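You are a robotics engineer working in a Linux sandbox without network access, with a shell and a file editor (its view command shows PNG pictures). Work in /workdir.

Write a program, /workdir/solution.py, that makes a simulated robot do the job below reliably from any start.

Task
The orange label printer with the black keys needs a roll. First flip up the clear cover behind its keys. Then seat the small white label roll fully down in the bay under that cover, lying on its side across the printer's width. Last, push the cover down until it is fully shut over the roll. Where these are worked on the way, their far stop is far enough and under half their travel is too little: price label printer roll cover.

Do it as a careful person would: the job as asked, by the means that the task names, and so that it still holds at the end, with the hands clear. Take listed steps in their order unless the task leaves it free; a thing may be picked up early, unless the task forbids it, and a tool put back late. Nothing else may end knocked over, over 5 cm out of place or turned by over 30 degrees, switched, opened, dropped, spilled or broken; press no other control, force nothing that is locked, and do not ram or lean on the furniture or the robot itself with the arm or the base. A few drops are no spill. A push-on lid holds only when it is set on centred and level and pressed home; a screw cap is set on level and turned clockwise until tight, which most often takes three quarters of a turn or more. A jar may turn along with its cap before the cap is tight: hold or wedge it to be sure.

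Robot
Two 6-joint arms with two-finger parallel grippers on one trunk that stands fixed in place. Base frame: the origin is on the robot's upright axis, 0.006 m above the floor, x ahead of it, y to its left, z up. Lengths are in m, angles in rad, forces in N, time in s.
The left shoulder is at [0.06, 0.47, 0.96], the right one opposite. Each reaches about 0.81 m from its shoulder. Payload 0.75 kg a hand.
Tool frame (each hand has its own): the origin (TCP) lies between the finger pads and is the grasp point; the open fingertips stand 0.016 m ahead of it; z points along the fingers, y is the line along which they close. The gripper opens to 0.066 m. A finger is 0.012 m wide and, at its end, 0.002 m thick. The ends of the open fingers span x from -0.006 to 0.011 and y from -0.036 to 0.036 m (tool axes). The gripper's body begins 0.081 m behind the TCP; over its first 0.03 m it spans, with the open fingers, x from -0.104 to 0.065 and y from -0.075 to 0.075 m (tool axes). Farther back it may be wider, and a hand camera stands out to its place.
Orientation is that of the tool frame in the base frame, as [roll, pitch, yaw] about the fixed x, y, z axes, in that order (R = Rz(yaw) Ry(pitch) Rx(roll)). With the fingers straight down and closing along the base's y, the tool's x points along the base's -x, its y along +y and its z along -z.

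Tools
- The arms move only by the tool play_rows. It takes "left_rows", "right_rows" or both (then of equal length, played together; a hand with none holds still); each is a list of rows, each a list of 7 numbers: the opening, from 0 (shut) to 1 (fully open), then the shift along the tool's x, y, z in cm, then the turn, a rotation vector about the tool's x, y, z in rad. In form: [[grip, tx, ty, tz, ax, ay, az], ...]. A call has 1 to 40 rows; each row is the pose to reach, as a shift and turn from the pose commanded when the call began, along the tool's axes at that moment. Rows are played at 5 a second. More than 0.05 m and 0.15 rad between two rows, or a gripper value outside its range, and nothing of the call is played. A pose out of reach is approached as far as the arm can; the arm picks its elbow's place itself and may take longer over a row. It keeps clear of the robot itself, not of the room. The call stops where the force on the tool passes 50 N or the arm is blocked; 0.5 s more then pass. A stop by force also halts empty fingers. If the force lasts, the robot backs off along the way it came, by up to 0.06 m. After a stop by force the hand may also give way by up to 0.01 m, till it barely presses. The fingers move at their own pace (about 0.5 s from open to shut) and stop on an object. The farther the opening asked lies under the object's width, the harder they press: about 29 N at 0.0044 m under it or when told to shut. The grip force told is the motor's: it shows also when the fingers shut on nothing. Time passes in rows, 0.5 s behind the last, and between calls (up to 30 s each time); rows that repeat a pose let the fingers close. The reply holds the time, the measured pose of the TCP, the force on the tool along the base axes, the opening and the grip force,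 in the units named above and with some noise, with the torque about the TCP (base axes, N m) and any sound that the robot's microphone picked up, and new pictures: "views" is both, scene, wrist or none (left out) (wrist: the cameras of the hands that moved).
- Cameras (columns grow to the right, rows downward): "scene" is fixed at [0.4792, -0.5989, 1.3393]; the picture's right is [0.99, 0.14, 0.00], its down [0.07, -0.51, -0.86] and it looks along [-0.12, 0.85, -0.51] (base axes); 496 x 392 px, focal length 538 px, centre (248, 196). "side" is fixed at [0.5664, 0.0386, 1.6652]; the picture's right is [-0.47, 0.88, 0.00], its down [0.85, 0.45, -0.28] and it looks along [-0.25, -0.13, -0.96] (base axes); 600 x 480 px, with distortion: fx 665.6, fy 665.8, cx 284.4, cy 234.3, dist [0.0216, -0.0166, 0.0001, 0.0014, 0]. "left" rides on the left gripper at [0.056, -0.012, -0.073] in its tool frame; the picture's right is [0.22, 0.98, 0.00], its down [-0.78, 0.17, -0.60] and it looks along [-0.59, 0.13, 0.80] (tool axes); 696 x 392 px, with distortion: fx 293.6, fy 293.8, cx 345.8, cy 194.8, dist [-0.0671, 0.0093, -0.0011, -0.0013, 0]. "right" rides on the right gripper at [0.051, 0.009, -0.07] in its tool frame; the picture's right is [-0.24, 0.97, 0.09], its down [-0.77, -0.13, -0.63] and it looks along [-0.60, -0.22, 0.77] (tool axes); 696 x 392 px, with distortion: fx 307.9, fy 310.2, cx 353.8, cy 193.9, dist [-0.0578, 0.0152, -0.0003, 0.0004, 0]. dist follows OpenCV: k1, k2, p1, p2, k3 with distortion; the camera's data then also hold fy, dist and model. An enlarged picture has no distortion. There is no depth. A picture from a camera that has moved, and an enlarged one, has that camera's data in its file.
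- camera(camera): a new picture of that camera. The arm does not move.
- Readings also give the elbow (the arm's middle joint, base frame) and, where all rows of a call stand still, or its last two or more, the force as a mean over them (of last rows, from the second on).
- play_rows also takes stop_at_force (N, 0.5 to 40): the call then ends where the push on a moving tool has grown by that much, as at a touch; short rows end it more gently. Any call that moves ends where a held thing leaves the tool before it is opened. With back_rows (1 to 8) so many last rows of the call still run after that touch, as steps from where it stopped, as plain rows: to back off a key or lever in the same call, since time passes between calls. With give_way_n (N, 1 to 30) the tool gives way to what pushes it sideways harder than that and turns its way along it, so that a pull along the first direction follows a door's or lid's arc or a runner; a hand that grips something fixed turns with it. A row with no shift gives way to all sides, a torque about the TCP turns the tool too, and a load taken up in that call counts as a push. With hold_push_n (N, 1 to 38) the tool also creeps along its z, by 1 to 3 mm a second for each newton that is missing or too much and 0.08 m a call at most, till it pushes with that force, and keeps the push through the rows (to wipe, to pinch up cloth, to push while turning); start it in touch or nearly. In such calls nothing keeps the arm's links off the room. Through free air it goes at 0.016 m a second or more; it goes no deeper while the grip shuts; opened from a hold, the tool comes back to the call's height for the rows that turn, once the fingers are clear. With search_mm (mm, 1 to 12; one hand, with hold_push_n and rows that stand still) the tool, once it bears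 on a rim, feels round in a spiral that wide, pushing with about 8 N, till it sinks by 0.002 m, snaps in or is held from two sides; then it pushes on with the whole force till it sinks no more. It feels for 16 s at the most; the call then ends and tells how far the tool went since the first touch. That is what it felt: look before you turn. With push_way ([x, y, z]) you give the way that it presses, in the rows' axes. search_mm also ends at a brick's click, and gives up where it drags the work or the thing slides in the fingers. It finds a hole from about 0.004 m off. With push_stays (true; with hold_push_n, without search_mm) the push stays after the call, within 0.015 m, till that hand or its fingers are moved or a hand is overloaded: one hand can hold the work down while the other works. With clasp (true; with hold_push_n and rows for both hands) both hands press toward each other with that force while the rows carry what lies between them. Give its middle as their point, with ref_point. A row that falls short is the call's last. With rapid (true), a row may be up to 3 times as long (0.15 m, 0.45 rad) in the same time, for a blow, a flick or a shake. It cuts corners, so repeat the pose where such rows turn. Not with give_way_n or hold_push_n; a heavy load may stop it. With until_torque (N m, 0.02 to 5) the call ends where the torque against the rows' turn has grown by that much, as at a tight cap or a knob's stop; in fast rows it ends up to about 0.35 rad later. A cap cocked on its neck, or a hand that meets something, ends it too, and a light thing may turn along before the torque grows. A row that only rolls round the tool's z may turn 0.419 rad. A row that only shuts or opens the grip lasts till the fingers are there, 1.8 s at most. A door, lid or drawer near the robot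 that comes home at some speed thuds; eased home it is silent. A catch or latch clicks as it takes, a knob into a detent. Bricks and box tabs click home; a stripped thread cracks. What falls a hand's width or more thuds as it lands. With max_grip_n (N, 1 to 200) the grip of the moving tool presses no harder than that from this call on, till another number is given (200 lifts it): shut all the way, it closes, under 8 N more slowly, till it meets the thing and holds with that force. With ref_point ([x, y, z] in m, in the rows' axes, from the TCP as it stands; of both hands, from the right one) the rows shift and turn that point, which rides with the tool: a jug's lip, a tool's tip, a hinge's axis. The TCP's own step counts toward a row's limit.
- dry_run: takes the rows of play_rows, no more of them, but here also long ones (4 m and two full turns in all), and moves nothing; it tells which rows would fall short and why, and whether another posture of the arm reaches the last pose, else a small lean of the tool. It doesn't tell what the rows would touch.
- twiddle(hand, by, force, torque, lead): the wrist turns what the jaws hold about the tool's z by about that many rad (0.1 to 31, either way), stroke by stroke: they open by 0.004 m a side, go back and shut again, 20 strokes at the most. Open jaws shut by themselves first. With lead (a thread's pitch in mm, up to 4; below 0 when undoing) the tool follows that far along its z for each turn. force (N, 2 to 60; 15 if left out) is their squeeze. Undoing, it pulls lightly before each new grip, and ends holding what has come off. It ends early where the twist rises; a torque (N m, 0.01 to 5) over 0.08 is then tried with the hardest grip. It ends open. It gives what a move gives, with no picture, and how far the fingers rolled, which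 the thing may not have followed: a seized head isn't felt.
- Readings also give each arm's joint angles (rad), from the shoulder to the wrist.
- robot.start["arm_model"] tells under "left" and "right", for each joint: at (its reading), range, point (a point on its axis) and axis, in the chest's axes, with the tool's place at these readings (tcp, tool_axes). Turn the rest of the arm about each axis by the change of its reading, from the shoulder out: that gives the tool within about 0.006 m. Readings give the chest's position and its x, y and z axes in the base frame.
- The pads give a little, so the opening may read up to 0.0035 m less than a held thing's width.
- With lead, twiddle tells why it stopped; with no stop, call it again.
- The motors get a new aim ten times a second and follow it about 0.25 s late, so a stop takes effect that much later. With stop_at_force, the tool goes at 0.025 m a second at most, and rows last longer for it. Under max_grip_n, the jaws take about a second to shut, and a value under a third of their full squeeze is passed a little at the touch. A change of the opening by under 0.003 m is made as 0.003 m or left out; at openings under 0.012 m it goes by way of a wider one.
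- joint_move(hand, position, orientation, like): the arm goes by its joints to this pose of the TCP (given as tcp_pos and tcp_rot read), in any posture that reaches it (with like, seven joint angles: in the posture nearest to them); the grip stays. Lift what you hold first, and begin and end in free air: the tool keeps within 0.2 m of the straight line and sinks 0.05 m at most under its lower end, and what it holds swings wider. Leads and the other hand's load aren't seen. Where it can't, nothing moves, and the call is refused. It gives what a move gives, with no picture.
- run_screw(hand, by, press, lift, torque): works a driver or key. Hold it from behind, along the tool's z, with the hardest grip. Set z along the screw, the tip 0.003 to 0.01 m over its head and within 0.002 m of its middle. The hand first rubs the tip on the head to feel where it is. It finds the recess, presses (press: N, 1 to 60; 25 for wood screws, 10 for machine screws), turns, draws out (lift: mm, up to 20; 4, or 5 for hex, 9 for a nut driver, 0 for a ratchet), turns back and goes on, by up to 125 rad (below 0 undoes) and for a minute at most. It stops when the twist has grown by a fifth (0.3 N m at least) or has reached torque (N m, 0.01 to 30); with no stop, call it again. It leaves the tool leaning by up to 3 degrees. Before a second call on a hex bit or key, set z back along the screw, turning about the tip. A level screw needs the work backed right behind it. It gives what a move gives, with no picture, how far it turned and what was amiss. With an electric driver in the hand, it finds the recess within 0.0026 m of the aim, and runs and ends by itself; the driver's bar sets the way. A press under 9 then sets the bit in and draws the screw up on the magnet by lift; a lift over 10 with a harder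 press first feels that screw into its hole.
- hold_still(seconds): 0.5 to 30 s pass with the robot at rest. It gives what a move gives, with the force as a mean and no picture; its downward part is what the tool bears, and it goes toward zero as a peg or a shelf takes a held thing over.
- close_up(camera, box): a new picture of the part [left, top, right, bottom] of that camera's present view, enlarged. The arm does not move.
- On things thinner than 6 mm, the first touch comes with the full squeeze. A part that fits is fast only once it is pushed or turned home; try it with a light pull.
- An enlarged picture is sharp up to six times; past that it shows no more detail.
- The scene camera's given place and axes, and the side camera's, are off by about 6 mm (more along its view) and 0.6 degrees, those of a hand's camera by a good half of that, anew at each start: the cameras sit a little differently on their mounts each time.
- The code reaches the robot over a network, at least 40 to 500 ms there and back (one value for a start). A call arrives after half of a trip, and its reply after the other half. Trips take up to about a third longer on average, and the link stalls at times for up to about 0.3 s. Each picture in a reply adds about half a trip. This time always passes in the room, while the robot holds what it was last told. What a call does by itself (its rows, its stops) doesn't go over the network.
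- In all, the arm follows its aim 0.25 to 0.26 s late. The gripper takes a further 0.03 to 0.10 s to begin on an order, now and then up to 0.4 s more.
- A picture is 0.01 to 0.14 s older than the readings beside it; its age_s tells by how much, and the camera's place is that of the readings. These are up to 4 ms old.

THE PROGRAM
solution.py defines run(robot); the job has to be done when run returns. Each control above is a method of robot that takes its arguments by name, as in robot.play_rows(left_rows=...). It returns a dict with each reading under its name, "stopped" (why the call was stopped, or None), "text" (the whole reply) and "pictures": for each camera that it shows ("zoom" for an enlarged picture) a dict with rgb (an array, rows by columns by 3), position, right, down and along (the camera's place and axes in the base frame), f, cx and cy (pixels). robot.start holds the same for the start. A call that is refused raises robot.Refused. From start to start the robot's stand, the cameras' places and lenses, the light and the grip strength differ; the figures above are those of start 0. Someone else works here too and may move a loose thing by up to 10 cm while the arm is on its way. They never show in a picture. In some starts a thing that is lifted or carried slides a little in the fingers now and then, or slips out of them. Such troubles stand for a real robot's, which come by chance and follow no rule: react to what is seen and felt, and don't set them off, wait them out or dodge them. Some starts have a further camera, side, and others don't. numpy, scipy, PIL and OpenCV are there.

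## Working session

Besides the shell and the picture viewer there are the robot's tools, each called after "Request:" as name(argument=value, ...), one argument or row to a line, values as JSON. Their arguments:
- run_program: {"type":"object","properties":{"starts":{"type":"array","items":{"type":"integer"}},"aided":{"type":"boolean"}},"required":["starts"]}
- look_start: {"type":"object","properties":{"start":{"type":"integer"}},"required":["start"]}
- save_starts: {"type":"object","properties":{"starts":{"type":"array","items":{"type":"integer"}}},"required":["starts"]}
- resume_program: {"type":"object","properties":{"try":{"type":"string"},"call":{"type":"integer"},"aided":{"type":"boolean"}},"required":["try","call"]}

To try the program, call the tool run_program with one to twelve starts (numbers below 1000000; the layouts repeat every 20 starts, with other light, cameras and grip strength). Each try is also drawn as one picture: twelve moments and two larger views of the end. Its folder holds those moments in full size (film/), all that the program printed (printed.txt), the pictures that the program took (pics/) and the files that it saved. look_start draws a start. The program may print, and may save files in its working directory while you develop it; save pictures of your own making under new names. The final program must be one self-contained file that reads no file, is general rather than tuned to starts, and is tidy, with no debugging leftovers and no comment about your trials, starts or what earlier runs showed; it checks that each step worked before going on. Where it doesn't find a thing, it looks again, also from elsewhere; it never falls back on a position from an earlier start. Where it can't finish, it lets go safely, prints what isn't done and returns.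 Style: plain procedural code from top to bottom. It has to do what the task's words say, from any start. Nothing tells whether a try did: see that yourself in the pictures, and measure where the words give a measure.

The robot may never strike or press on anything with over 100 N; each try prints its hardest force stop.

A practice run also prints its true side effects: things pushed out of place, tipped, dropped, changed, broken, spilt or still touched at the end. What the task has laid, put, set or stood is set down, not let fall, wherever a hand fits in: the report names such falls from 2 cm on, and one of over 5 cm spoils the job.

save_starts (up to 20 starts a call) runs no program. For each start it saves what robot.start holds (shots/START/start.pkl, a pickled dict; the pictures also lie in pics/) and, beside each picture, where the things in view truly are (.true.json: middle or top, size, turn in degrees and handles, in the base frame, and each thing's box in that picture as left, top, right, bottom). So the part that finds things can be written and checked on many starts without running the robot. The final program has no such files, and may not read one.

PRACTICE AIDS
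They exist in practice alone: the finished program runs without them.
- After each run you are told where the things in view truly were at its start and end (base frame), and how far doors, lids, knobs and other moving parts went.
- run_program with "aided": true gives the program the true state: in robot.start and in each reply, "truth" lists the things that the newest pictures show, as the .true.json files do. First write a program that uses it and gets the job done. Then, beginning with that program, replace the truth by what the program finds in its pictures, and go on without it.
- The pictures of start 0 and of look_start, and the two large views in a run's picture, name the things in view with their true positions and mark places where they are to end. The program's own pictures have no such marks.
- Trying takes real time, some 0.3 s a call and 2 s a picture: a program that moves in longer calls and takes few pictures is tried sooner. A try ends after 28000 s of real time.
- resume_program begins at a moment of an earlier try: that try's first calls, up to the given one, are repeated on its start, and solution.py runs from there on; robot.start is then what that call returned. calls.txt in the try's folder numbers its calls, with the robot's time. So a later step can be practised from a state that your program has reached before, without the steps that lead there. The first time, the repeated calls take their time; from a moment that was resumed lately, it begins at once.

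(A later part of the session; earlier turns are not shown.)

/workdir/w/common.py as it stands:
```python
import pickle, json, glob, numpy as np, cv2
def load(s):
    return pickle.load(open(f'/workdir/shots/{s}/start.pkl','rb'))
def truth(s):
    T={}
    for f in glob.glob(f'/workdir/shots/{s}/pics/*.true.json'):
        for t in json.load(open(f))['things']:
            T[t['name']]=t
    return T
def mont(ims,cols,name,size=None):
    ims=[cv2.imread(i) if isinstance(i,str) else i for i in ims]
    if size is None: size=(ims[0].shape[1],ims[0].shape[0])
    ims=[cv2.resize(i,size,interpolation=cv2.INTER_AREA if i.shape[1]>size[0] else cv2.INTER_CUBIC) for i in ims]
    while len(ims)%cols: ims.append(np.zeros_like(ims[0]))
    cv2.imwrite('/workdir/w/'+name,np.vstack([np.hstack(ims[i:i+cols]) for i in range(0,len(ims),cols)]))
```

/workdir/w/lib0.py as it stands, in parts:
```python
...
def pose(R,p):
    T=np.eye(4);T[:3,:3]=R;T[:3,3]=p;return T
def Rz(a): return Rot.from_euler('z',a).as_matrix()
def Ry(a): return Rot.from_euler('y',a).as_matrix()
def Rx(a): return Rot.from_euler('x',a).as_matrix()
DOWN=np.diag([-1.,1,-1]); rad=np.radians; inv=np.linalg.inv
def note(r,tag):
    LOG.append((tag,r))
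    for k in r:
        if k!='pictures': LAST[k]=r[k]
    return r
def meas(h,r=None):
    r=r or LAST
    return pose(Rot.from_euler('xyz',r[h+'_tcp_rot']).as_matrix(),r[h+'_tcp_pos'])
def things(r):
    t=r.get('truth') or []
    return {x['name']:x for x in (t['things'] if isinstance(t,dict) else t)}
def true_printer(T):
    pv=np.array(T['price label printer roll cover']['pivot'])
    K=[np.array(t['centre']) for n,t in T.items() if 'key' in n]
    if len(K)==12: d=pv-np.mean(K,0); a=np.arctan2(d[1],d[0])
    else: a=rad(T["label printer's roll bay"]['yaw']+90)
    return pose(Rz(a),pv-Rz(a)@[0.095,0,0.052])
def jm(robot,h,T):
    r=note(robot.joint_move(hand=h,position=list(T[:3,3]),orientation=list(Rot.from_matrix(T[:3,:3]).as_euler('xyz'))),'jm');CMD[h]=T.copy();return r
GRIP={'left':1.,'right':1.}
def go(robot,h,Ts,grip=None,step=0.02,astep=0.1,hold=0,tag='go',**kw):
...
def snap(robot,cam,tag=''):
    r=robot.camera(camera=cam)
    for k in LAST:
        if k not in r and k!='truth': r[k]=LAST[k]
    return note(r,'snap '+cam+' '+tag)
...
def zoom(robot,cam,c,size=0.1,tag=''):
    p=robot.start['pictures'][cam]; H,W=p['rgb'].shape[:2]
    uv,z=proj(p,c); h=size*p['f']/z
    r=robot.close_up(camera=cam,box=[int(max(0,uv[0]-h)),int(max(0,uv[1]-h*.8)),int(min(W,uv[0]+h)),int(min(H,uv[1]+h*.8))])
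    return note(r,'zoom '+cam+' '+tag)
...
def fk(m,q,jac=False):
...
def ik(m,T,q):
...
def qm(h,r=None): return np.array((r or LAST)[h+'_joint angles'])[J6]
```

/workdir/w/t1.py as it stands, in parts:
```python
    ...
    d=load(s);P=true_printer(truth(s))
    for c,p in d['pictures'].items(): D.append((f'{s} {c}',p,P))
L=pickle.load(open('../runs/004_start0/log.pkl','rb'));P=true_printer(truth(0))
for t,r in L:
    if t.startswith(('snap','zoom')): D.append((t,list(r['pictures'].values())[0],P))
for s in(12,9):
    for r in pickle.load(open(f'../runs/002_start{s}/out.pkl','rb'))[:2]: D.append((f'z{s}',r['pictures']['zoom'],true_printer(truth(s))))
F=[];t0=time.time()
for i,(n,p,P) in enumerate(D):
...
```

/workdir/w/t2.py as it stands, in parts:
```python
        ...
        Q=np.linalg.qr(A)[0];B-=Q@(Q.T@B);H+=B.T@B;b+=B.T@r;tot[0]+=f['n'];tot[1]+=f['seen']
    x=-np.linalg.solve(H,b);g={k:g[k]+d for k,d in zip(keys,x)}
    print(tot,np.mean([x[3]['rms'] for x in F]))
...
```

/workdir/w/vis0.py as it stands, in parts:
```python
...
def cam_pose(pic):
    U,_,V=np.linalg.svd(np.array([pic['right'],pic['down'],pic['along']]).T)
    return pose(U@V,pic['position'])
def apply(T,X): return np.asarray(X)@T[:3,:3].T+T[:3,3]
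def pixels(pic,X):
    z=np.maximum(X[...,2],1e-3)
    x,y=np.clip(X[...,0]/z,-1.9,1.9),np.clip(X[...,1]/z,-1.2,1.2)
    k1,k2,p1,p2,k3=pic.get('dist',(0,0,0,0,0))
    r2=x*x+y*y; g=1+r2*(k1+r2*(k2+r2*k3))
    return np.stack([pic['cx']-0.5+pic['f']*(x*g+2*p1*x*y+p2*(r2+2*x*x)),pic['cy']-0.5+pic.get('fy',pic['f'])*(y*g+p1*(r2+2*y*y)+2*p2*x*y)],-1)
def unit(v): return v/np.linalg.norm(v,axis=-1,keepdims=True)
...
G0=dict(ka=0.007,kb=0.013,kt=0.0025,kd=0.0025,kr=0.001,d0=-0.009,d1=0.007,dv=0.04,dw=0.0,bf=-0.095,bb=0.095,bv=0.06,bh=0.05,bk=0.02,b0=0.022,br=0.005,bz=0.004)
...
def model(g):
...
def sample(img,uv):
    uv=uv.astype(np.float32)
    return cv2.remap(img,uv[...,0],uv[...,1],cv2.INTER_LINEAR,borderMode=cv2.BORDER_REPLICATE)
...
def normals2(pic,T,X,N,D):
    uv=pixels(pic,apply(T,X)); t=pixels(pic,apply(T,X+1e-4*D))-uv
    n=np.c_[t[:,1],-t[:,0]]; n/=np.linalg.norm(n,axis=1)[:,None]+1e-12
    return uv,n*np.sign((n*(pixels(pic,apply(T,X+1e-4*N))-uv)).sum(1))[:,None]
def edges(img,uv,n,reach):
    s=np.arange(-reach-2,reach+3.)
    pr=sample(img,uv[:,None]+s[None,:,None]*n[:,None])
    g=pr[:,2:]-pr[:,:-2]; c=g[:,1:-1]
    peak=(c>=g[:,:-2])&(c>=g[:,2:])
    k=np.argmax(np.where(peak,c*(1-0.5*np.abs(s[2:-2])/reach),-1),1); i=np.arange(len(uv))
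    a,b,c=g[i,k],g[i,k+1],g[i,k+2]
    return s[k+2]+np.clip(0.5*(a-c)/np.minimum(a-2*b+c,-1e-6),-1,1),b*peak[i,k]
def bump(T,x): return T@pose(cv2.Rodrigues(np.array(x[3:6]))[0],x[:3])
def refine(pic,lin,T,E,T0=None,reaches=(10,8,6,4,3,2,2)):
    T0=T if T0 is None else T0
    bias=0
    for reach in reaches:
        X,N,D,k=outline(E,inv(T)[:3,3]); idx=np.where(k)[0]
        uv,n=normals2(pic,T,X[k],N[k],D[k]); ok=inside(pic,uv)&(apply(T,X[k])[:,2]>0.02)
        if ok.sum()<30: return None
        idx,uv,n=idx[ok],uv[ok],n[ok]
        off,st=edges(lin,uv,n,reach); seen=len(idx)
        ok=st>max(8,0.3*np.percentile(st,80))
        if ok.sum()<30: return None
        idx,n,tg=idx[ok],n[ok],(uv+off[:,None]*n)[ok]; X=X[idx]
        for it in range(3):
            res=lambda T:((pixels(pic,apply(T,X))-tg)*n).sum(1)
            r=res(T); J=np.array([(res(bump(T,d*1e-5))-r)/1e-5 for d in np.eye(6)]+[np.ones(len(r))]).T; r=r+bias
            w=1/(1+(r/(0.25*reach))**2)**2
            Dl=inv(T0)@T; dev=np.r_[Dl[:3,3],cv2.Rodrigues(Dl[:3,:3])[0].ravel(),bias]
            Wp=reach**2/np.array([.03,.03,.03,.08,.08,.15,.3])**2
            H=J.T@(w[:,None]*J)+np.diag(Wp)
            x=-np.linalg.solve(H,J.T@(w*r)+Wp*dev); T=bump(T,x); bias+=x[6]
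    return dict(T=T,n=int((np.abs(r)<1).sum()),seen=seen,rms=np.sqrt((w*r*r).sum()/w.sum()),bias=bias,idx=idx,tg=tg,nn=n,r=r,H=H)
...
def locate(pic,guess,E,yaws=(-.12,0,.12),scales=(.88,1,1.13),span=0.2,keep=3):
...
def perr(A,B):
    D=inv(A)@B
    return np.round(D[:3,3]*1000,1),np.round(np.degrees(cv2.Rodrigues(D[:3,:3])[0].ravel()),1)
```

```bash
cd /workdir/w && sed -i 's/g={k:g\[k\]+d for k,d in zip(keys,x)}/g.update({k:g[k]+d for k,d in zip(keys,x)})/' t2.py && python3 t2.py | tail -19
```

```text
[49625, 55956] 0.14025638735570436
{'ka': 0.0073, 'kb': 0.0129, 'kt': 0.0025, 'kd': 0.0013, 'kr': 0.0021, 'd0': -0.0092, 'd1': 0.0074, 'dv': 0.0401, 'dw': 0.0023, 'bf': -0.0948, 'bb': 0.0943, 'bv': 0.0597, 'bh': 0.05, 'bk': 0.0152, 'b0': 0.0248, 'br': 0.0055, 'bz': 0.0039}
scene 37 [ 0.1 -1.3 -1.5 -0.   0.  -0.1] [6.9 5.8 6.6 0.4 0.5 0.4] [13.3 12.8 17.7  1.2  1.   0.8]
side 39 [-1.  -0.2  0.2 -0.   0.4 -0.1] [4.  3.4 4.4 0.5 0.5 0.2] [11.4  8.3  8.8  2.1  1.7  0.6]
left 25 [ 0.4  4.3 -3.1 -0.1  0.1  0. ] [15.9 13.   7.3  1.4  2.7  2.1] [34.6 34.1 19.9  2.5  5.7  5.3]
right 32 [-0.  -1.2 -0.9  0.3 -0.1 -0.8] [ 9.8 10.8  4.2  1.9  1.8  1.1] [22.5 24.2  8.5  4.   4.2  2.8]
cov_front_top_L [0.0234 0.0491 0.0812]
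cov_front_top_R [ 0.0239 -0.0477  0.0826]
cov_rear_top_L [0.0922 0.0498 0.0805]
cov_front_bot_L [0.0234 0.0485 0.0509]
cov_rear_bot_L [0.092  0.0496 0.0521]
tab_front_top_L [0.0139 0.0145 0.0807]
tab_rear_top_L [0.0236 0.0154 0.0831]
tab_front_top_R [ 0.014  -0.0147  0.0798]
tab_rear_bot_L [0.0231 0.0156 0.0794]
rib1_top_L [0.0413 0.0273 0.053 ]
rib1_top_R [ 0.0415 -0.0272  0.0538]
rib2_top_L [0.0678 0.0275 0.0539]
rib2_bot_L_rear [0.0698 0.0277 0.0504]
```

```bash
cd /workdir/w && python3 - <<'E'
import re
s=open('vis0.py').read()
s=re.sub(r"G0=dict\(.*\)\n","G0=dict(ka=0.0073,kb=0.0129,kt=0.0025,kd=0.0013,kr=0.002,d0=-0.0092,d1=0.0074,dv=0.04,dw=0.0023,bf=-0.0948,bb=0.0943,bv=0.0597,bh=0.05,bk=0.0152,b0=0.0248,br=0.0055,bz=0.004)\n",s,1)
s=s.replace("kd=0.0013,kr=0.002","kd=0.0013,kr=0.0018")
open('vis0.py','w').write(s)
from vis0 import *
from common import *
ims=[]
for s in(0,2):
  for h in('left','right'):
    d=load(s);p=d['pictures'][h];T=inv(cam_pose(p))@meas(h,d)
    im=np.clip(255*(p['rgb'][:,:,::-1]/255.)**0.5,0,255).astype(np.uint8)
    im=cv2.resize(im,None,fx=2,fy=2,interpolation=cv2.INTER_CUBIC)
    for y in(-1,1):
        for X in([0.006,y*.033,.016],[-0.006,y*.033,.016],[0,y*.033,0],[0,y*.033,-.02]):
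            cv2.circle(im,tuple((pixels(p,apply(T,np.array(X)))*2).astype(int).tolist()),2,(0,255,255),-1)
    ims.append(im[140:600,280:1180])
mont(ims,2,'a.png')
E
```

```text
<stdin>:3: DeprecationWarning: 'count' is passed as positional argument
```

View /workdir/w/a.png

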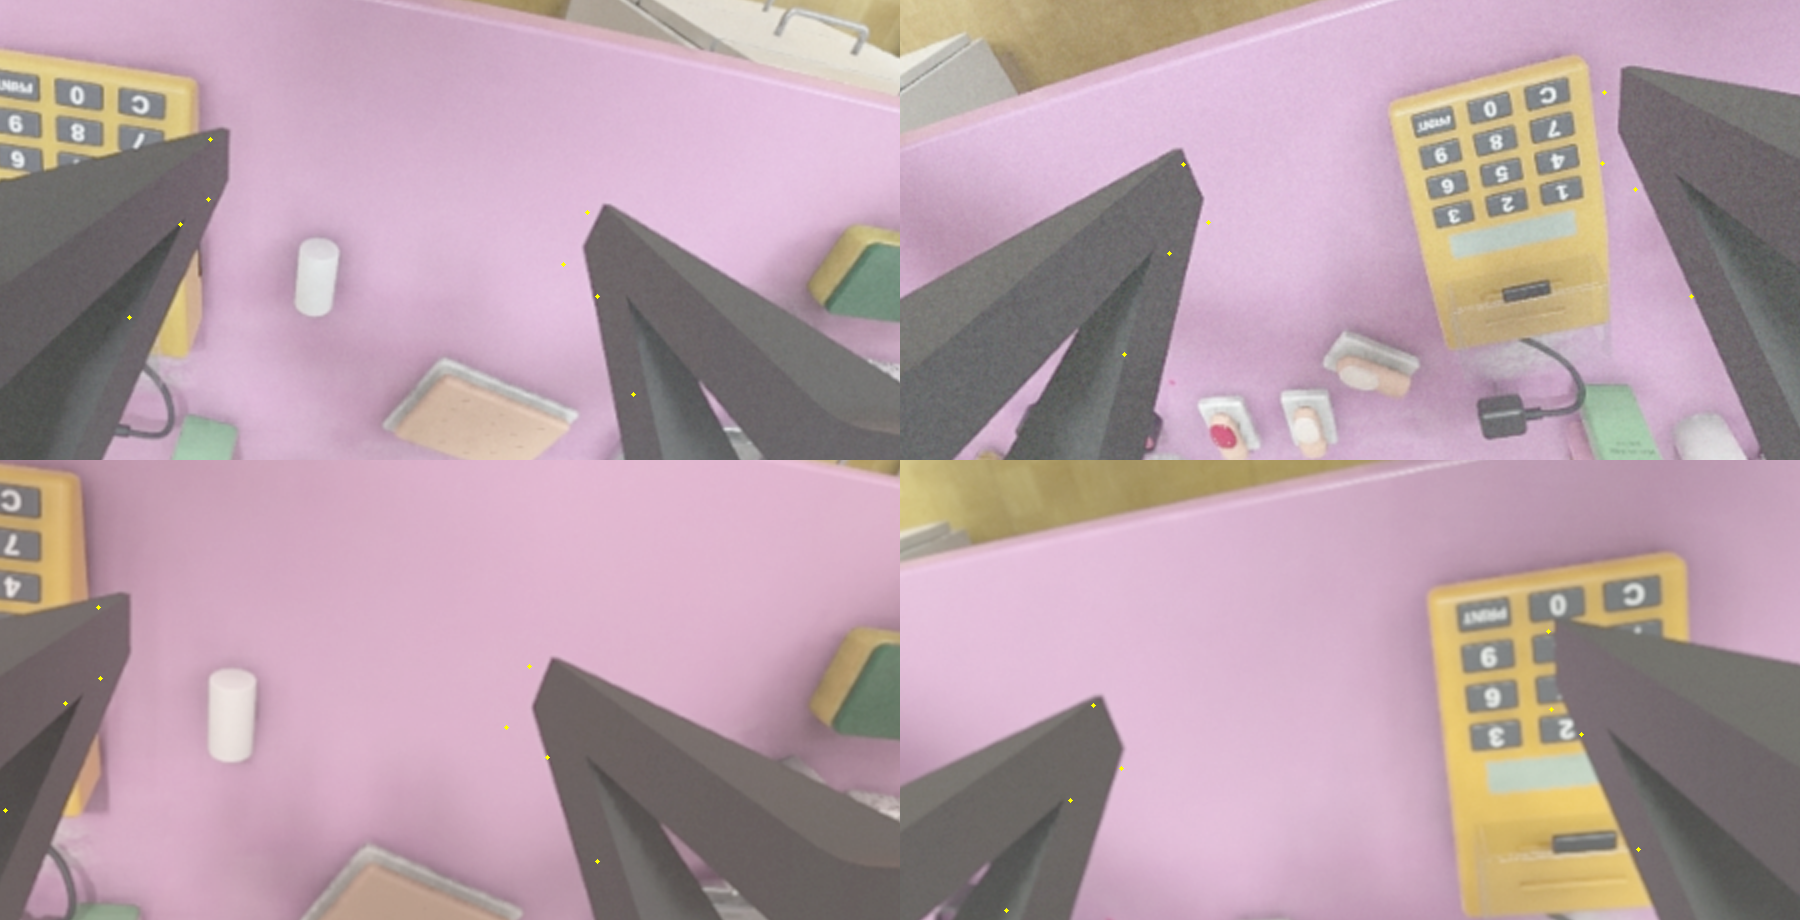

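```bash
cd /workdir/w && cat >> vis0.py <<'E'
FG=dict(xa=-0.002,za=0.016,xb=0.007,zb=0.016,xa2=-0.012,ya2=0.0,xc=0.007,yc=0.001,xc2=0.02,yc2=0.009,y0=0.0)
def fingers(g,op=0.066):
    out=[]
    for s in(-1,1):
        P=lambda x,y,z:np.array([x,s*(op/2+y+g['y0']),z])
        A,B=P(g['xa'],0,g['za']),P(g['xb'],0,g['zb'])
        for a,b,n,c in((A,B,(0,0,1),10),(A,P(g['xa2'],g['ya2'],-.02),(-1,0,0.3),20),(P(g['xc'],g['yc'],.016),P(g['xc2'],g['yc2'],-.02),(1,s,0.6),20)):
            for t in np.linspace(.12,.88,c): out.append(np.r_[a+t*(b-a),unit(np.array(n,float)),unit(b-a)])
    return np.array(out)
def fit_fingers(pic,T0,Fm,reaches=(24,16,10,6,4,3,2)):
    img=cv2.GaussianBlur(pic['rgb'].astype(np.float32).mean(2),(0,0),0.7); T=T0
    for reach in reaches:
        uv,n=normals2(pic,T,Fm[:,:3],Fm[:,3:6],Fm[:,6:9]); off,st=edges(np.minimum(img,90) if reach>4 else img,uv,n,reach)
        ok=st>8; X,n,tg=Fm[ok,:3],n[ok],(uv+off[:,None]*n)[ok]
        for it in range(4):
            res=lambda T:((pixels(pic,apply(T,X))-tg)*n).sum(1)
            r=res(T); J=np.array([(res(inv(bump(inv(T),d*1e-5)))-r)/1e-5 for d in np.eye(6)]).T
            w=1/(1+(r/(0.4*reach))**2)**2
            Dl=T0@inv(T); dev=np.r_[Dl[:3,3],cv2.Rodrigues(Dl[:3,:3])[0].ravel()]
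            Wp=(0.3*reach)**2/np.array([.002,.002,.003,.004,.004,.004])**2
            T=inv(bump(inv(T),-np.linalg.solve(J.T@(w[:,None]*J)+np.diag(Wp),J.T@(w*r)+Wp*dev)))
    return dict(T=T,dev=dev,ok=ok,tg=tg,nn=n,r=r,J=J,w=w,Wp=Wp,n=int((np.abs(r)<1).sum()))
E
cat > t3.py <<'E'
from vis0 import *
from common import *
import os
D=[]
for s in sorted(int(s) for s in os.listdir('../shots')):
    d=load(s)
    for h in('left','right'): p=d['pictures'][h];D.append((s,h,p,inv(cam_pose(p))@meas(h,d)))
g=dict(FG);keys=[k for k in g if k not in('y0',)]
for it in range(6):
    Fm=fingers(g);Fs=[fingers({**g,k:g[k]+1e-5}) for k in keys];H=np.eye(len(keys))/0.003**2;b=np.zeros(len(keys));R=[]
    for s,h,p,T0 in D:
        f=fit_fingers(p,T0,Fm,(24,16,10,6,4,3,2)[:3+2*it]);R.append(f)
        res=lambda F:((pixels(p,apply(f['T'],F[f['ok'],:3]))-f['tg'])*f['nn']).sum(1)
        r=res(Fm);B=np.array([(res(e)-r)/1e-5 for e in Fs]).T;w=np.sqrt(f['w'])
        A=np.vstack([f['J']*w[:,None],np.diag(np.sqrt(f['Wp']))]);B=np.vstack([B*w[:,None],np.zeros((6,len(keys)))]);r=np.r_[r*w,np.sqrt(f['Wp'])*f['dev']]
        Q=np.linalg.qr(A)[0];B-=Q@(Q.T@B);H+=B.T@B;b+=B.T@r
    x=-np.linalg.solve(H,b);g.update({k:g[k]+d for k,d in zip(keys,x)})
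    print(np.mean([f['n'] for f in R]),min(f['n'] for f in R),np.mean([np.median(np.abs(f['r'])) for f in R]))
print({k:round(float(v),4) for k,v in g.items()})
for k in(0,1):
    d=np.array([f['dev'] for f in R[k::2]])*1000;print(d.mean(0),d.std(0),np.abs(d).max(0))
print(inv(R[0]['T'])[:3,3],inv(R[1]['T'])[:3,3])
E
python3 t3.py
```

```text
25.825 8 1.9869116013571606
77.1375 29 0.5247745124704919
95.35 33 0.0839844826682078
95.325 33 0.06521873039984441
94.6375 33 0.0653193902213116
94.725 33 0.06593924160513025
{'xa': -0.0024, 'za': 0.0177, 'xb': 0.0064, 'zb': 0.0177, 'xa2': -0.0157, 'ya2': 0.0036, 'xc': 0.0077, 'yc': 0.003, 'xc2': 0.0151, 'yc2': 0.0182, 'y0': 0.0}
[-1.6023 -1.0565 -1.3     0.2838 -0.2208 -0.6002] [1.9351 1.9755 3.4609 2.3229 1.9183 3.6219] [ 6.2899  6.318   8.7861  6.7047  4.7566 10.2901]
[-0.0473  0.7478  0.8215 -0.0976 -0.0882  0.3483] [2.2072 1.8254 3.6422 2.6055 1.8776 4.1639] [5.1729 4.4258 8.9272 6.1784 5.2332 9.9027]
[ 0.0547 -0.0128 -0.0711] [ 0.0481  0.0091 -0.066 ]
```

```bash
cd /workdir/w && python3 - <<'E'
import re
s=open('vis0.py').read()
s=re.sub(r"FG=dict\(.*\)\n","FG=dict(xa=-0.0024,za=0.0177,xb=0.0064,zb=0.0177,xa2=-0.0157,ya2=0.0036,xc=0.0077,yc=0.003,xc2=0.0151,yc2=0.0182,y0=0.0)\n",s,count=1)
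s=s.replace("reaches=(24,16,10,6,4,3,2)):","reaches=(8,6,4,3,2,2)):")
s=s.replace("""0.7); T=T0
""","""0.7)
    uv,n=normals2(pic,T0,Fm[:,:3],Fm[:,3:6],Fm[:,6:9]); a=np.arange(-9,10)*0.001
    sh=np.stack(np.meshgrid(a,a,np.arange(-4,5)*0.003),-1).reshape(-1,3)
    uv=pixels(pic,apply(T0,Fm[:,:3])[None]+sh[:,None]); lg=np.log(np.clip(img,25,110))
    T=pose(np.eye(3),sh[np.argmax((sample(lg,uv+3*n)-sample(lg,uv-3*n)).sum(1))])@T0
""")
open('vis0.py','w').write(s)
s=open('t3.py').read().replace(",(24,16,10,6,4,3,2)[:3+2*it]","").replace("range(6):","range(3):",1)
s+='''
L=pickle.load(open('../runs/004_start0/log.pkl','rb'))
for t,r in L:
    if t.startswith('snap left'):
        p=r['pictures']['left'];T0=inv(cam_pose(p))@meas('left',r);f=fit_fingers(p,T0,fingers(g,r['left_opening']));print(r['left_opening'],f['n'],inv(T0)[:3,3],inv(f['T'])[:3,3])
'''
open('t3.py','w').write(s)
E
python3 t3.py
```

```text
96.325 87 0.0655285923201385
96.3 86 0.06341403231543234
96.325 86 0.06357061076172237
{'xa': -0.0023, 'za': 0.0177, 'xb': 0.0064, 'zb': 0.0176, 'xa2': -0.0156, 'ya2': 0.0036, 'xc': 0.0078, 'yc': 0.003, 'xc2': 0.0152, 'yc2': 0.0182, 'y0': 0.0}
[-1.629  -1.0783 -1.5086  0.3868 -0.1755 -0.927 ] [1.9865 2.0044 3.7758 2.482  1.908  3.2322] [ 6.2702  6.3669 12.9834  6.7991  4.8421  9.9469]
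[-0.1636  0.806   1.017  -0.1573 -0.1008  0.1069] [2.1905 2.0287 3.8691 2.6712 1.9221 3.8958] [5.1493 6.7736 9.2377 6.1338 5.3238 9.0365]
[ 0.0548 -0.0128 -0.0711] [ 0.0482  0.0091 -0.0661]
0.066 100 [ 0.0544 -0.0115 -0.0703] [ 0.055  -0.0127 -0.0711]
0.066 99 [ 0.0549 -0.0098 -0.071 ] [ 0.0549 -0.0125 -0.0711]
0.066 100 [ 0.055  -0.0106 -0.0709] [ 0.0548 -0.0128 -0.0711]
0.026 94 [ 0.0552 -0.0102 -0.0712] [ 0.0549 -0.0127 -0.0713]
0.026 88 [ 0.0549 -0.0099 -0.0706] [ 0.0547 -0.0127 -0.0713]
0.026 96 [ 0.0546 -0.01   -0.0706] [ 0.0547 -0.0128 -0.0714]
```

```bash
cd /workdir/w && cat > t4.py <<'E'
from vis0 import *
from common import *
L=pickle.load(open('../runs/004_start0/log.pkl','rb'));M=L[0][1]['arm_model']
SH={'left':np.array([.06,.47,.96]),'right':np.array([.06,-.47,.96])}
wr=lambda h,T:np.linalg.norm(T[:3,3]-0.1997*T[:3,2]-SH[h])
for t,r in L[-8:]:
    if 'cmd' in r: print(qm('left',r),round(wr('left',meas('left',r)),3),np.linalg.norm(r['left_wrist_force']).round())
for s in(0,2,3,6,7,8,9,14,17):
    P=true_printer(truth(s))
    a=[wr('right',P@pose(Ry(rad(-p))@DOWN,np.array([u,0,w])-0.014*(Ry(rad(-p))@DOWN)[:,2])) for p,u,w in((35,.019,.08),(45,.019,.08),(45,.123,.128),(55,.123,.128),(65,.123,.128))]
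    b=[]
    for p,q in((30,25),(35,30),(40,30),(45,30),(50,30)):
        G=Rz(rad(-90))@Rx(rad(q))@Ry(rad(-p))@DOWN;b.append(wr('left',P@pose(G,np.array([.055,0.0,.08])-0.008*G[:,2])))
    c=[]
    for p in(40,45,50):
        G=Rz(rad(38))@Ry(rad(-p))@DOWN;c.append(wr('right',pose(G,apply(P,[.14,0,.13])-0.017*G[:,2])))
    print(s,np.round(a,3),np.round(b,3),np.round(c,3))
E
python3 t4.py
```

```text
[ 0.895  0.433  1.55  -0.541  0.721  1.353] 0.472 10.0
[ 0.815  0.384  1.606  0.241  0.463 -1.019] 0.461 14.0
[ 0.813  0.618  1.307  0.215  0.522 -0.988] 0.515 21.0
[ 0.845  0.829  0.925  0.138  0.686 -0.883] 0.566 27.0
0 [0.512 0.491 0.567 0.545 0.528] [0.575 0.556 0.548 0.541 0.535] [0.562 0.545 0.53 ]
2 [0.541 0.523 0.587 0.568 0.553] [0.528 0.509 0.501 0.495 0.491] [0.568 0.552 0.536]
3 [0.548 0.527 0.602 0.581 0.565] [0.541 0.522 0.513 0.507 0.502] [0.596 0.579 0.564]
6 [0.459 0.443 0.502 0.483 0.469] [0.582 0.563 0.555 0.549 0.545] [0.479 0.462 0.446]
7 [0.51  0.487 0.567 0.545 0.527] [0.591 0.571 0.563 0.555 0.55 ] [0.566 0.55  0.535]
8 [0.516 0.496 0.568 0.547 0.53 ] [0.577 0.558 0.55  0.543 0.539] [0.558 0.541 0.526]
9 [0.471 0.453 0.519 0.498 0.482] [0.589 0.569 0.561 0.554 0.549] [0.503 0.486 0.47 ]
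14 [0.472 0.453 0.521 0.501 0.485] [0.614 0.595 0.588 0.582 0.578] [0.509 0.492 0.477]
17 [0.478 0.462 0.518 0.5   0.486] [0.529 0.509 0.501 0.493 0.488] [0.491 0.474 0.458]
```

```bash
cd /workdir/w && cat > ctl0.py <<'E'
from vis0 import *
ARM={}; EM=model(G0)
def init_arm(robot,h,T):
    S=robot.start; p=S['pictures'][h]
    f=fit_fingers(p,inv(cam_pose(p))@meas(h,S),fingers(FG,S[h+'_opening']))
    jm(robot,h,T)
    ARM[h]=dict(m=S['arm_model'][h],mount=inv(f['T']),lo=np.array([-4,-38,-15,-6,-6,-4])*1e-3,hi=np.array([4,-3,4,2,2,4])*1e-3)
def follow(robot,h,Ts,grip=None,step=0.02,astep=0.1,hold=1,learn=True,tag='',**kw):
    a=ARM[h];m=a['m']
    if isinstance(Ts,np.ndarray): Ts=[Ts]
    if grip is not None: GRIP[h]=grip
    A=meas(h);Q=[ik(m,A,qm(h))]
    for B in Ts:
        rv=Rot.from_matrix(B[:3,:3]@A[:3,:3].T).as_rotvec(); d=B[:3,3]-A[:3,3]
        n=int(max(1,np.ceil(max(np.linalg.norm(d)/step,np.linalg.norm(rv)/astep))))
        fr=list(np.arange(1,n+1)/n)
        if B is Ts[-1] and np.linalg.norm(d)/n>0.004: fr[-1:]=[1-0.3/n,1]
        for t in fr: Q.append(ik(m,pose(Rot.from_rotvec(rv*t).as_matrix()@A[:3,:3],A[:3,3]+d*t),Q[-1]))
        A=B
    lead=ik(m,CMD[h],Q[0])-Q[0];C=[];turn=Q[0].copy();s=np.zeros(6)
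    for q0,q1 in zip(Q,Q[1:]):
        d=q1-turn; mv=(np.abs(d)>0.001)|(d*s>0); s=np.where(mv,np.sign(d),s); turn=np.where(mv,q1,turn)
        new=np.where(s>0,a['hi'],np.where(s<0,a['lo'],lead))
        if np.abs(new-lead)[1:3].max()>0.01: C.append(q0+new)
        lead=new;C.append(q1+lead)
    C+=[C[-1]]*hold
    for i in range(0,len(C),40):
        W=[fk(m,q) for q in C[i:i+40]]
        rows=[[float(x) for x in(GRIP[h],*(X[:3,3]*100),*Rot.from_matrix(X[:3,:3]).as_rotvec())] for X in[inv(CMD[h])@w for w in W]]
        k=dict(kw)
        if i+40<len(C): k.pop('views',None)
        r=note(robot.play_rows(**{h+'_rows':rows},**k),'follow '+tag);CMD[h]=W[-1]
        if r['stopped']: CMD[h]=meas(h);break
    M=meas(h);q=ik(m,M,qm(h));r['cmd']=CMD[h];r['des']=A;r['hand']=h
    if learn and not r['stopped']:
        e=C[-1]-q
        a['hi']=np.where(s>0,0.3*a['hi']+0.7*e,a['hi']);a['lo']=np.where(s<0,0.3*a['lo']+0.7*e,a['lo'])
    print(tag,h[0],'t',r['t'],'err',np.round((M[:3,3]-A[:3,3])*1000,1),''.join('-0+'[int(x)+1] for x in s),np.round((C[-1]-q)*1000).astype(int),'F',np.round(r[h+'_wrist_force']),'op',r[h+'_opening'],r[h+'_gripper_force'],r['stopped'] or '',*[l for l in r['text'].split('\n') if not l.startswith(('t:','left_','right_','chest','left joints','right joints','picture'))])
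    return r
def view(h,r):
    p=dict(r['pictures'][h]);C=meas(h)@ARM[h]['mount']
    p.update(position=C[:3,3],right=C[:3,0],down=C[:3,1],along=C[:3,2]);r['pic']=p
    return p
def see(robot,h,P,r=None,**kw):
    r=r or snap(robot,h)
    f=locate(view(h,r),P,EM,**kw)
    if not f: print('  not seen');return P
    print('  see',f['n'],f['seen'],*perr(P,f['P']),'tcp in printer',(inv(f['P'])@meas(h))[:3,3]);r['P']=f['P']
    return f['P'] if f['n']>80 else P
def cov(a,u,w,v=0):
    return np.array([0.0943,v,0.052])+Ry(rad(a))@[u-0.0943,0,w-0.052]
TIP=np.array([0.002,0,0.017])
def at(G,p,ref=TIP): return pose(G,np.array(p)-G@ref)
def angle(r):
    t=things(r).get('price label printer roll cover');return t and (t['now'],t['pivot'])
E
cat > e2.py <<'E'
def main(robot):
    P=P0=true_printer(things(robot.start));h='right'
    init_arm(robot,'left',pose(DOWN,[0.28,0.28,1.06]))
    init_arm(robot,h,P@pose(Ry(rad(-25))@DOWN,[-0.10,0,0.18]))
    G=lambda p:Ry(rad(-p))@DOWN
    P=see(robot,h,P)
    for u,w in((-.06,.11),(-.05,.13),(-.02,.10),(-0.005,0.09)):
        P=see(robot,h,P,follow(robot,h,P@at(G(40),[u,0,w]),grip=0.72,views='wrist'))
    P=see(robot,h,P,follow(robot,h,P@at(G(40),[0.0195,0,0.0765]),step=0.006,views='wrist'))
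    follow(robot,h,P@at(G(40),[0.0195,0,0.0765]))
    zoom(robot,'scene',apply(P0,[0.04,0,0.09]),0.07)
    r=go(robot,h,CMD[h],grip=0,hold=4,views='wrist');P=see(robot,h,P,r)
    ref=apply(inv(inv(P)@meas(h)),cov(0,0.0185,0.0795));print('tab in tool',ref)
    arc=lambda a:P@at(G(40+a/6),cov(a,0.0185,0.0795),ref)
    for a in range(15,91,15):
        r=follow(robot,h,[arc(a-10),arc(a-5),arc(a)],learn=False,tag=f'open{a}',views='wrist');see(robot,h,P,r);print('   true',angle(r))
        if a%45==0: zoom(robot,'scene',apply(P0,[0.08,0,0.11]),0.08)
    go(robot,h,CMD[h],grip=0.72,hold=2)
    r=follow(robot,h,arc(90)@pose(np.eye(3),[-0.02,0,-0.12]),views='wrist');see(robot,h,P,r);print('   true',angle(r))
    robot.hold_still(seconds=5)
    r=zoom(robot,'scene',apply(P0,[0.08,0,0.11]),0.08);print('   true',angle(r))
E
cat > mk.sh <<'E'
#!/bin/bash
cd /workdir/w; cat "$@" | grep -v -E '^from (lib0|vis0|ctl0|main) import' > ../solution.py
E
chmod +x mk.sh; ./mk.sh lib0.py vis0.py ctl0.py e2.py
```

```text
(no output)
```

Request:
run_program(
  starts=[12],
  aided=true,
)

```text
start 12: the program ran to its end; ended at 39 s after 23 calls; force stops 0; side effects: labeller was pushed out of place; picture: runs/005_start12/film.png
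truly, at the start (base frame, m): price label printer roll cover middle [0.48, -0.079, 0.879], turned to -0.0 degrees (shut 0.0, open 90.0); label roll middle [0.479, 0.063, 0.818], turned -96.0 degrees; label printer's roll bay top [0.484, -0.08, 0.855], turned -96.0 degrees; price label printer seven key middle [0.37, -0.034, 0.837], slid to -0.0 (shut 0.0, open 0.002); price label printer four key middle [0.39, -0.036, 0.842], slid to -0.0 (shut 0.0, open 0.002); price label printer three key middle [0.403, -0.105, 0.847], slid to -0.0 (shut 0.0, open 0.002); price label printer clear key middle [0.351, -0.031, 0.832], slid to -0.0 (shut 0.0, open 0.002); price label printer one key middle [0.41, -0.038, 0.847], slid to -0.0 (shut 0.0, open 0.002); price label printer six key middle [0.383, -0.103, 0.842], slid to -0.0 (shut 0.0, open 0.002); price label printer nine key middle [0.363, -0.101, 0.837], slid to -0.0 (shut 0.0, open 0.002); price label printer print key middle [0.343, -0.099, 0.832], slid to -0.0 (shut 0.0, open 0.002); price label printer eight key middle [0.367, -0.067, 0.837], slid to -0.0 (shut 0.0, open 0.002); price label printer five key middle [0.387, -0.069, 0.842], slid to -0.0 (shut 0.0, open 0.002); price label printer zero key middle [0.347, -0.065, 0.832], slid to -0.0 (shut 0.0, open 0.002); price label printer two key middle [0.407, -0.072, 0.847], slid to -0.0 (shut 0.0, open 0.002); left practice nail middle [0.546, -0.206, 0.821], turned -92.0 degrees
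truly, at the end (base frame, m): price label printer roll cover middle [0.601, -0.105, 0.879], turned to -0.0 degrees (shut 0.0, open 90.0); label roll middle [0.479, 0.063, 0.818], turned -96.0 degrees; label printer's roll bay top [0.605, -0.106, 0.855], turned -98.0 degrees; price label printer eight key middle [0.488, -0.089, 0.837], slid to -0.0 (shut 0.0, open 0.002); price label printer five key middle [0.508, -0.092, 0.842], slid to -0.0 (shut 0.0, open 0.002); price label printer seven key middle [0.493, -0.055, 0.837], slid to -0.0 (shut 0.0, open 0.002); price label printer four key middle [0.513, -0.058, 0.842], slid to -0.0 (shut 0.0, open 0.002); price label printer zero key middle [0.468, -0.086, 0.832], slid to -0.0 (shut 0.0, open 0.002); price label printer two key middle [0.528, -0.095, 0.847], slid to -0.0 (shut 0.0, open 0.002); price label printer clear key middle [0.473, -0.052, 0.832], slid to -0.0 (shut 0.0, open 0.002); price label printer one key middle [0.533, -0.061, 0.847], slid to -0.0 (shut 0.0, open 0.002); price label printer nine key middle [0.483, -0.122, 0.837], slid to -0.0 (shut 0.0, open 0.002); price label printer six key middle [0.503, -0.125, 0.842], slid to -0.0 (shut 0.0, open 0.002); price label printer print key middle [0.463, -0.119, 0.832], slid to -0.0 (shut 0.0, open 0.002); price label printer three key middle [0.523, -0.128, 0.847], slid to -0.0 (shut 0.0, open 0.002); price label printer middle [0.551, -0.098, 0.833], turned -98.0 degrees
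truly, parts that move: price label printer roll cover turns from 0 (shut) to 90 (open) degrees: -0 at the start, -0 to 0.1 on the way, -0 at the end; price label printer seven key slides from 0 (shut) to 2 (open) mm: -0 at the start, -0 to -0 on the way, -0 at the end; price label printer four key slides from 0 (shut) to 2 (open) mm: -0 at the start, -0 to -0 on the way, -0 at the end; price label printer three key slides from 0 (shut) to 2 (open) mm: -0 at the start, -0 to -0 on the way, -0 at the end; price label printer clear key slides from 0 (shut) to 2 (open) mm: -0 at the start, -0 to -0 on the way, -0 at the end; price label printer one key slides from 0 (shut) to 2 (open) mm: -0 at the start, -0 to -0 on the way, -0 at the end; price label printer six key slides from 0 (shut) to 2 (open) mm: -0 at the start, -0 to -0 on the way, -0 at the end; price label printer nine key slides from 0 (shut) to 2 (open) mm: -0 at the start, -0 to -0 on the way, -0 at the end
 0.8  0.7 -2.3] tcp in printer [-0.102  -0.0023  0.1746]
 r t 5.5 err [-0.2  0.2 -0.3] +++--+ [ 4  0 -1 -5  2  6] F [2. 3. 6.] op 0.048 0.2 
  see 215 238 [3.2 0.9 0.6] [ 0.4 -0.1 -0.2] tcp in printer [-0.0726 -0.0002  0.1235]
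 r t 7.2 err [ 0.5 -0.  -3.4] ---++- [ -2 -44 -14  -2   5  -1] F [ -1.  -1. -10.] op 0.048 0.1 
  see 144 160 [-0.2  0.8 -0.1] [-0.1 -0.   0. ] tcp in printer [-0.0586 -0.001   0.141 ]
 r t 9.0 err [ 0.  -1.5 -1.1] -+---+ [  0  -1 -17  -8  -1   7] F [ -8. -16.   1.] op 0.048 0.1 
  see 135 155 [0.3 0.7 0.6] [ 0.1  0.1 -0.1] tcp in printer [-0.0297 -0.0021  0.1126]
 r t 10.3 err [-0.7  0.  -1.1] -+---- [ -2  -4 -15  -8  -5  -8] F [-10. -16.   0.] op 0.048 0.1 
  see 128 147 [ 0.3  0.8 -0. ] [ 0.  -0.1  0.1] tcp in printer [-0.0152 -0.0008  0.1033]
 r t 12.5 err [-0.9  2.   0.5] -+---- [ -5  -6  -7 -13 -10   4] F [-12. -16.   2.] op 0.048 0.1 
  see 108 120 [-0.3  0.9  0.5] [0.  0.2 0. ] tcp in printer [0.0089 0.001  0.0907]
 r t 13.8 err [-0.9  1.9 -0.1] --+0-+ [ -8 -44   1 -10  -5   3] F [ 4. 14. -4.] op 0.048 0.1 
go r t 15.9 err mm [ -4.6  -0.5 -23.8] deg [-2.1  1.8 -0. ] F [2.0, 5.5, 0.1] op 0.0295 25.8  []
  see 107 119 [1.1 0.  0.4] [-0.8 -0.1 -0.2] tcp in printer [ 0.0089 -0.0004  0.0907]
tab in tool [-0.0001  0.0002  0.0147]
open15 r t 18.0 err [ -1.5  -4.9 -11. ] ----+- [ -3 -57 -17 -24  -3   5] F [ -4.  -7. -14.] op 0.0295 25.8 
  not seen
   true (0.1, [0.534, -0.092, 0.866])
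open30 r t 20.0 err [ -1.2  -4.  -12. ] ----+- [ -2 -59 -15 -27  -1   6] F [ -3.  -5. -14.] op 0.0295 26.1 
  not seen
   true (0.1, [0.549, -0.093, 0.884])
open45 r t 22.1 err [ -1.   -4.2 -14.5] -+---- [  0 -20 -23 -26   0   3] F [-12. -17.  -5.] op 0.0295 26.2 
  not seen
   true (0.1, [0.568, -0.096, 0.896])
open60 r t 24.4 err [ -1.7  -3.  -14.5] -+---0 [ -2 -22 -16 -32  -5   1] F [-16. -19.  -6.] op 0.0295 26.6 
  not seen
   true (0.1, [0.588, -0.098, 0.905])
open75 r t 26.6 err [ -2.3  -4.  -15.9] -+---+ [ -3 -20 -24 -28  -3   2] F [-16. -19.  -5.] op 0.0295 26.1 
  not seen
   true (0.1, [0.608, -0.101, 0.908])
open90 r t 28.7 err [ -2.4  -3.4 -16.5] -+---+ [ -4 -22 -21 -30  -6   5] F [-16. -17.  -5.] op 0.0295 26.1 
  not seen
   true (0.1, [0.629, -0.104, 0.905])
go r t 30.4 err mm [ -4.5  -2.2 -20.1] deg [-1.5  1.9 -0.2] F [-8.5, -8.4, -2.8] op 0.0474 0.2  []
 r t 33.2 err [-1.3  0.5 -1. ] +--++- [  1 -43 -14   3   4  -6] F [ 6.  9. -4.] op 0.0474 0.0 
  not seen
   true (-0.0, [0.644, -0.112, 0.857])
   true (-0.0, [0.644, -0.112, 0.857])
```

View /workdir/runs/005_start12/film.png

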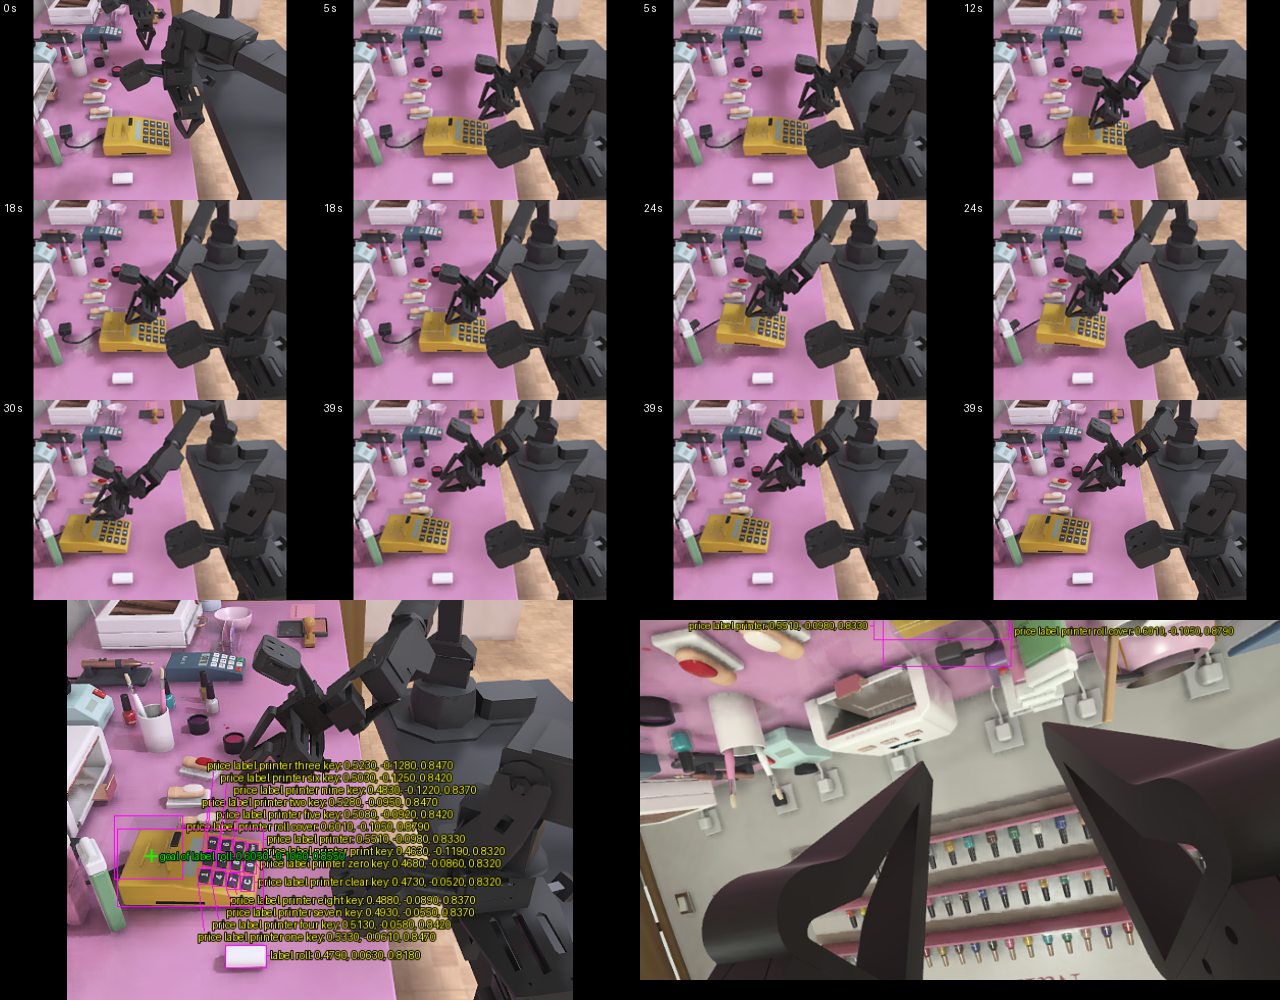

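```bash
cd /workdir/w && cat > e3.py <<'E'
def main(robot):
    P=P0=true_printer(things(robot.start));h='right'
    init_arm(robot,'left',pose(DOWN,[0.22,0.35,1.06]))
    init_arm(robot,h,P@pose(DOWN,[-0.02,0,0.16]))
    for y in(0,45,90,135,180,-45,-90):
        r=follow(robot,h,([P@pose(Rz(rad(70))@DOWN,[-0.02,0,0.13])] if y==-45 else [])+[P@pose(Rz(rad(y))@DOWN,[-0.02,0,0.13])],grip=0.0 if y in(45,135,180,-90) else 1,views='wrist',astep=0.14)
        see(robot,h,P,r)
        for c in('scene','side'):
            z=zoom(robot,c,apply(P0,[-0.02,0,0.19]),0.2);z['hand_in_printer']=inv(r['P'])@meas(h) if 'P' in r else None;z['op']=r['right_opening']
E
./mk.sh lib0.py vis0.py ctl0.py e3.py
```

```text
(no output)
```

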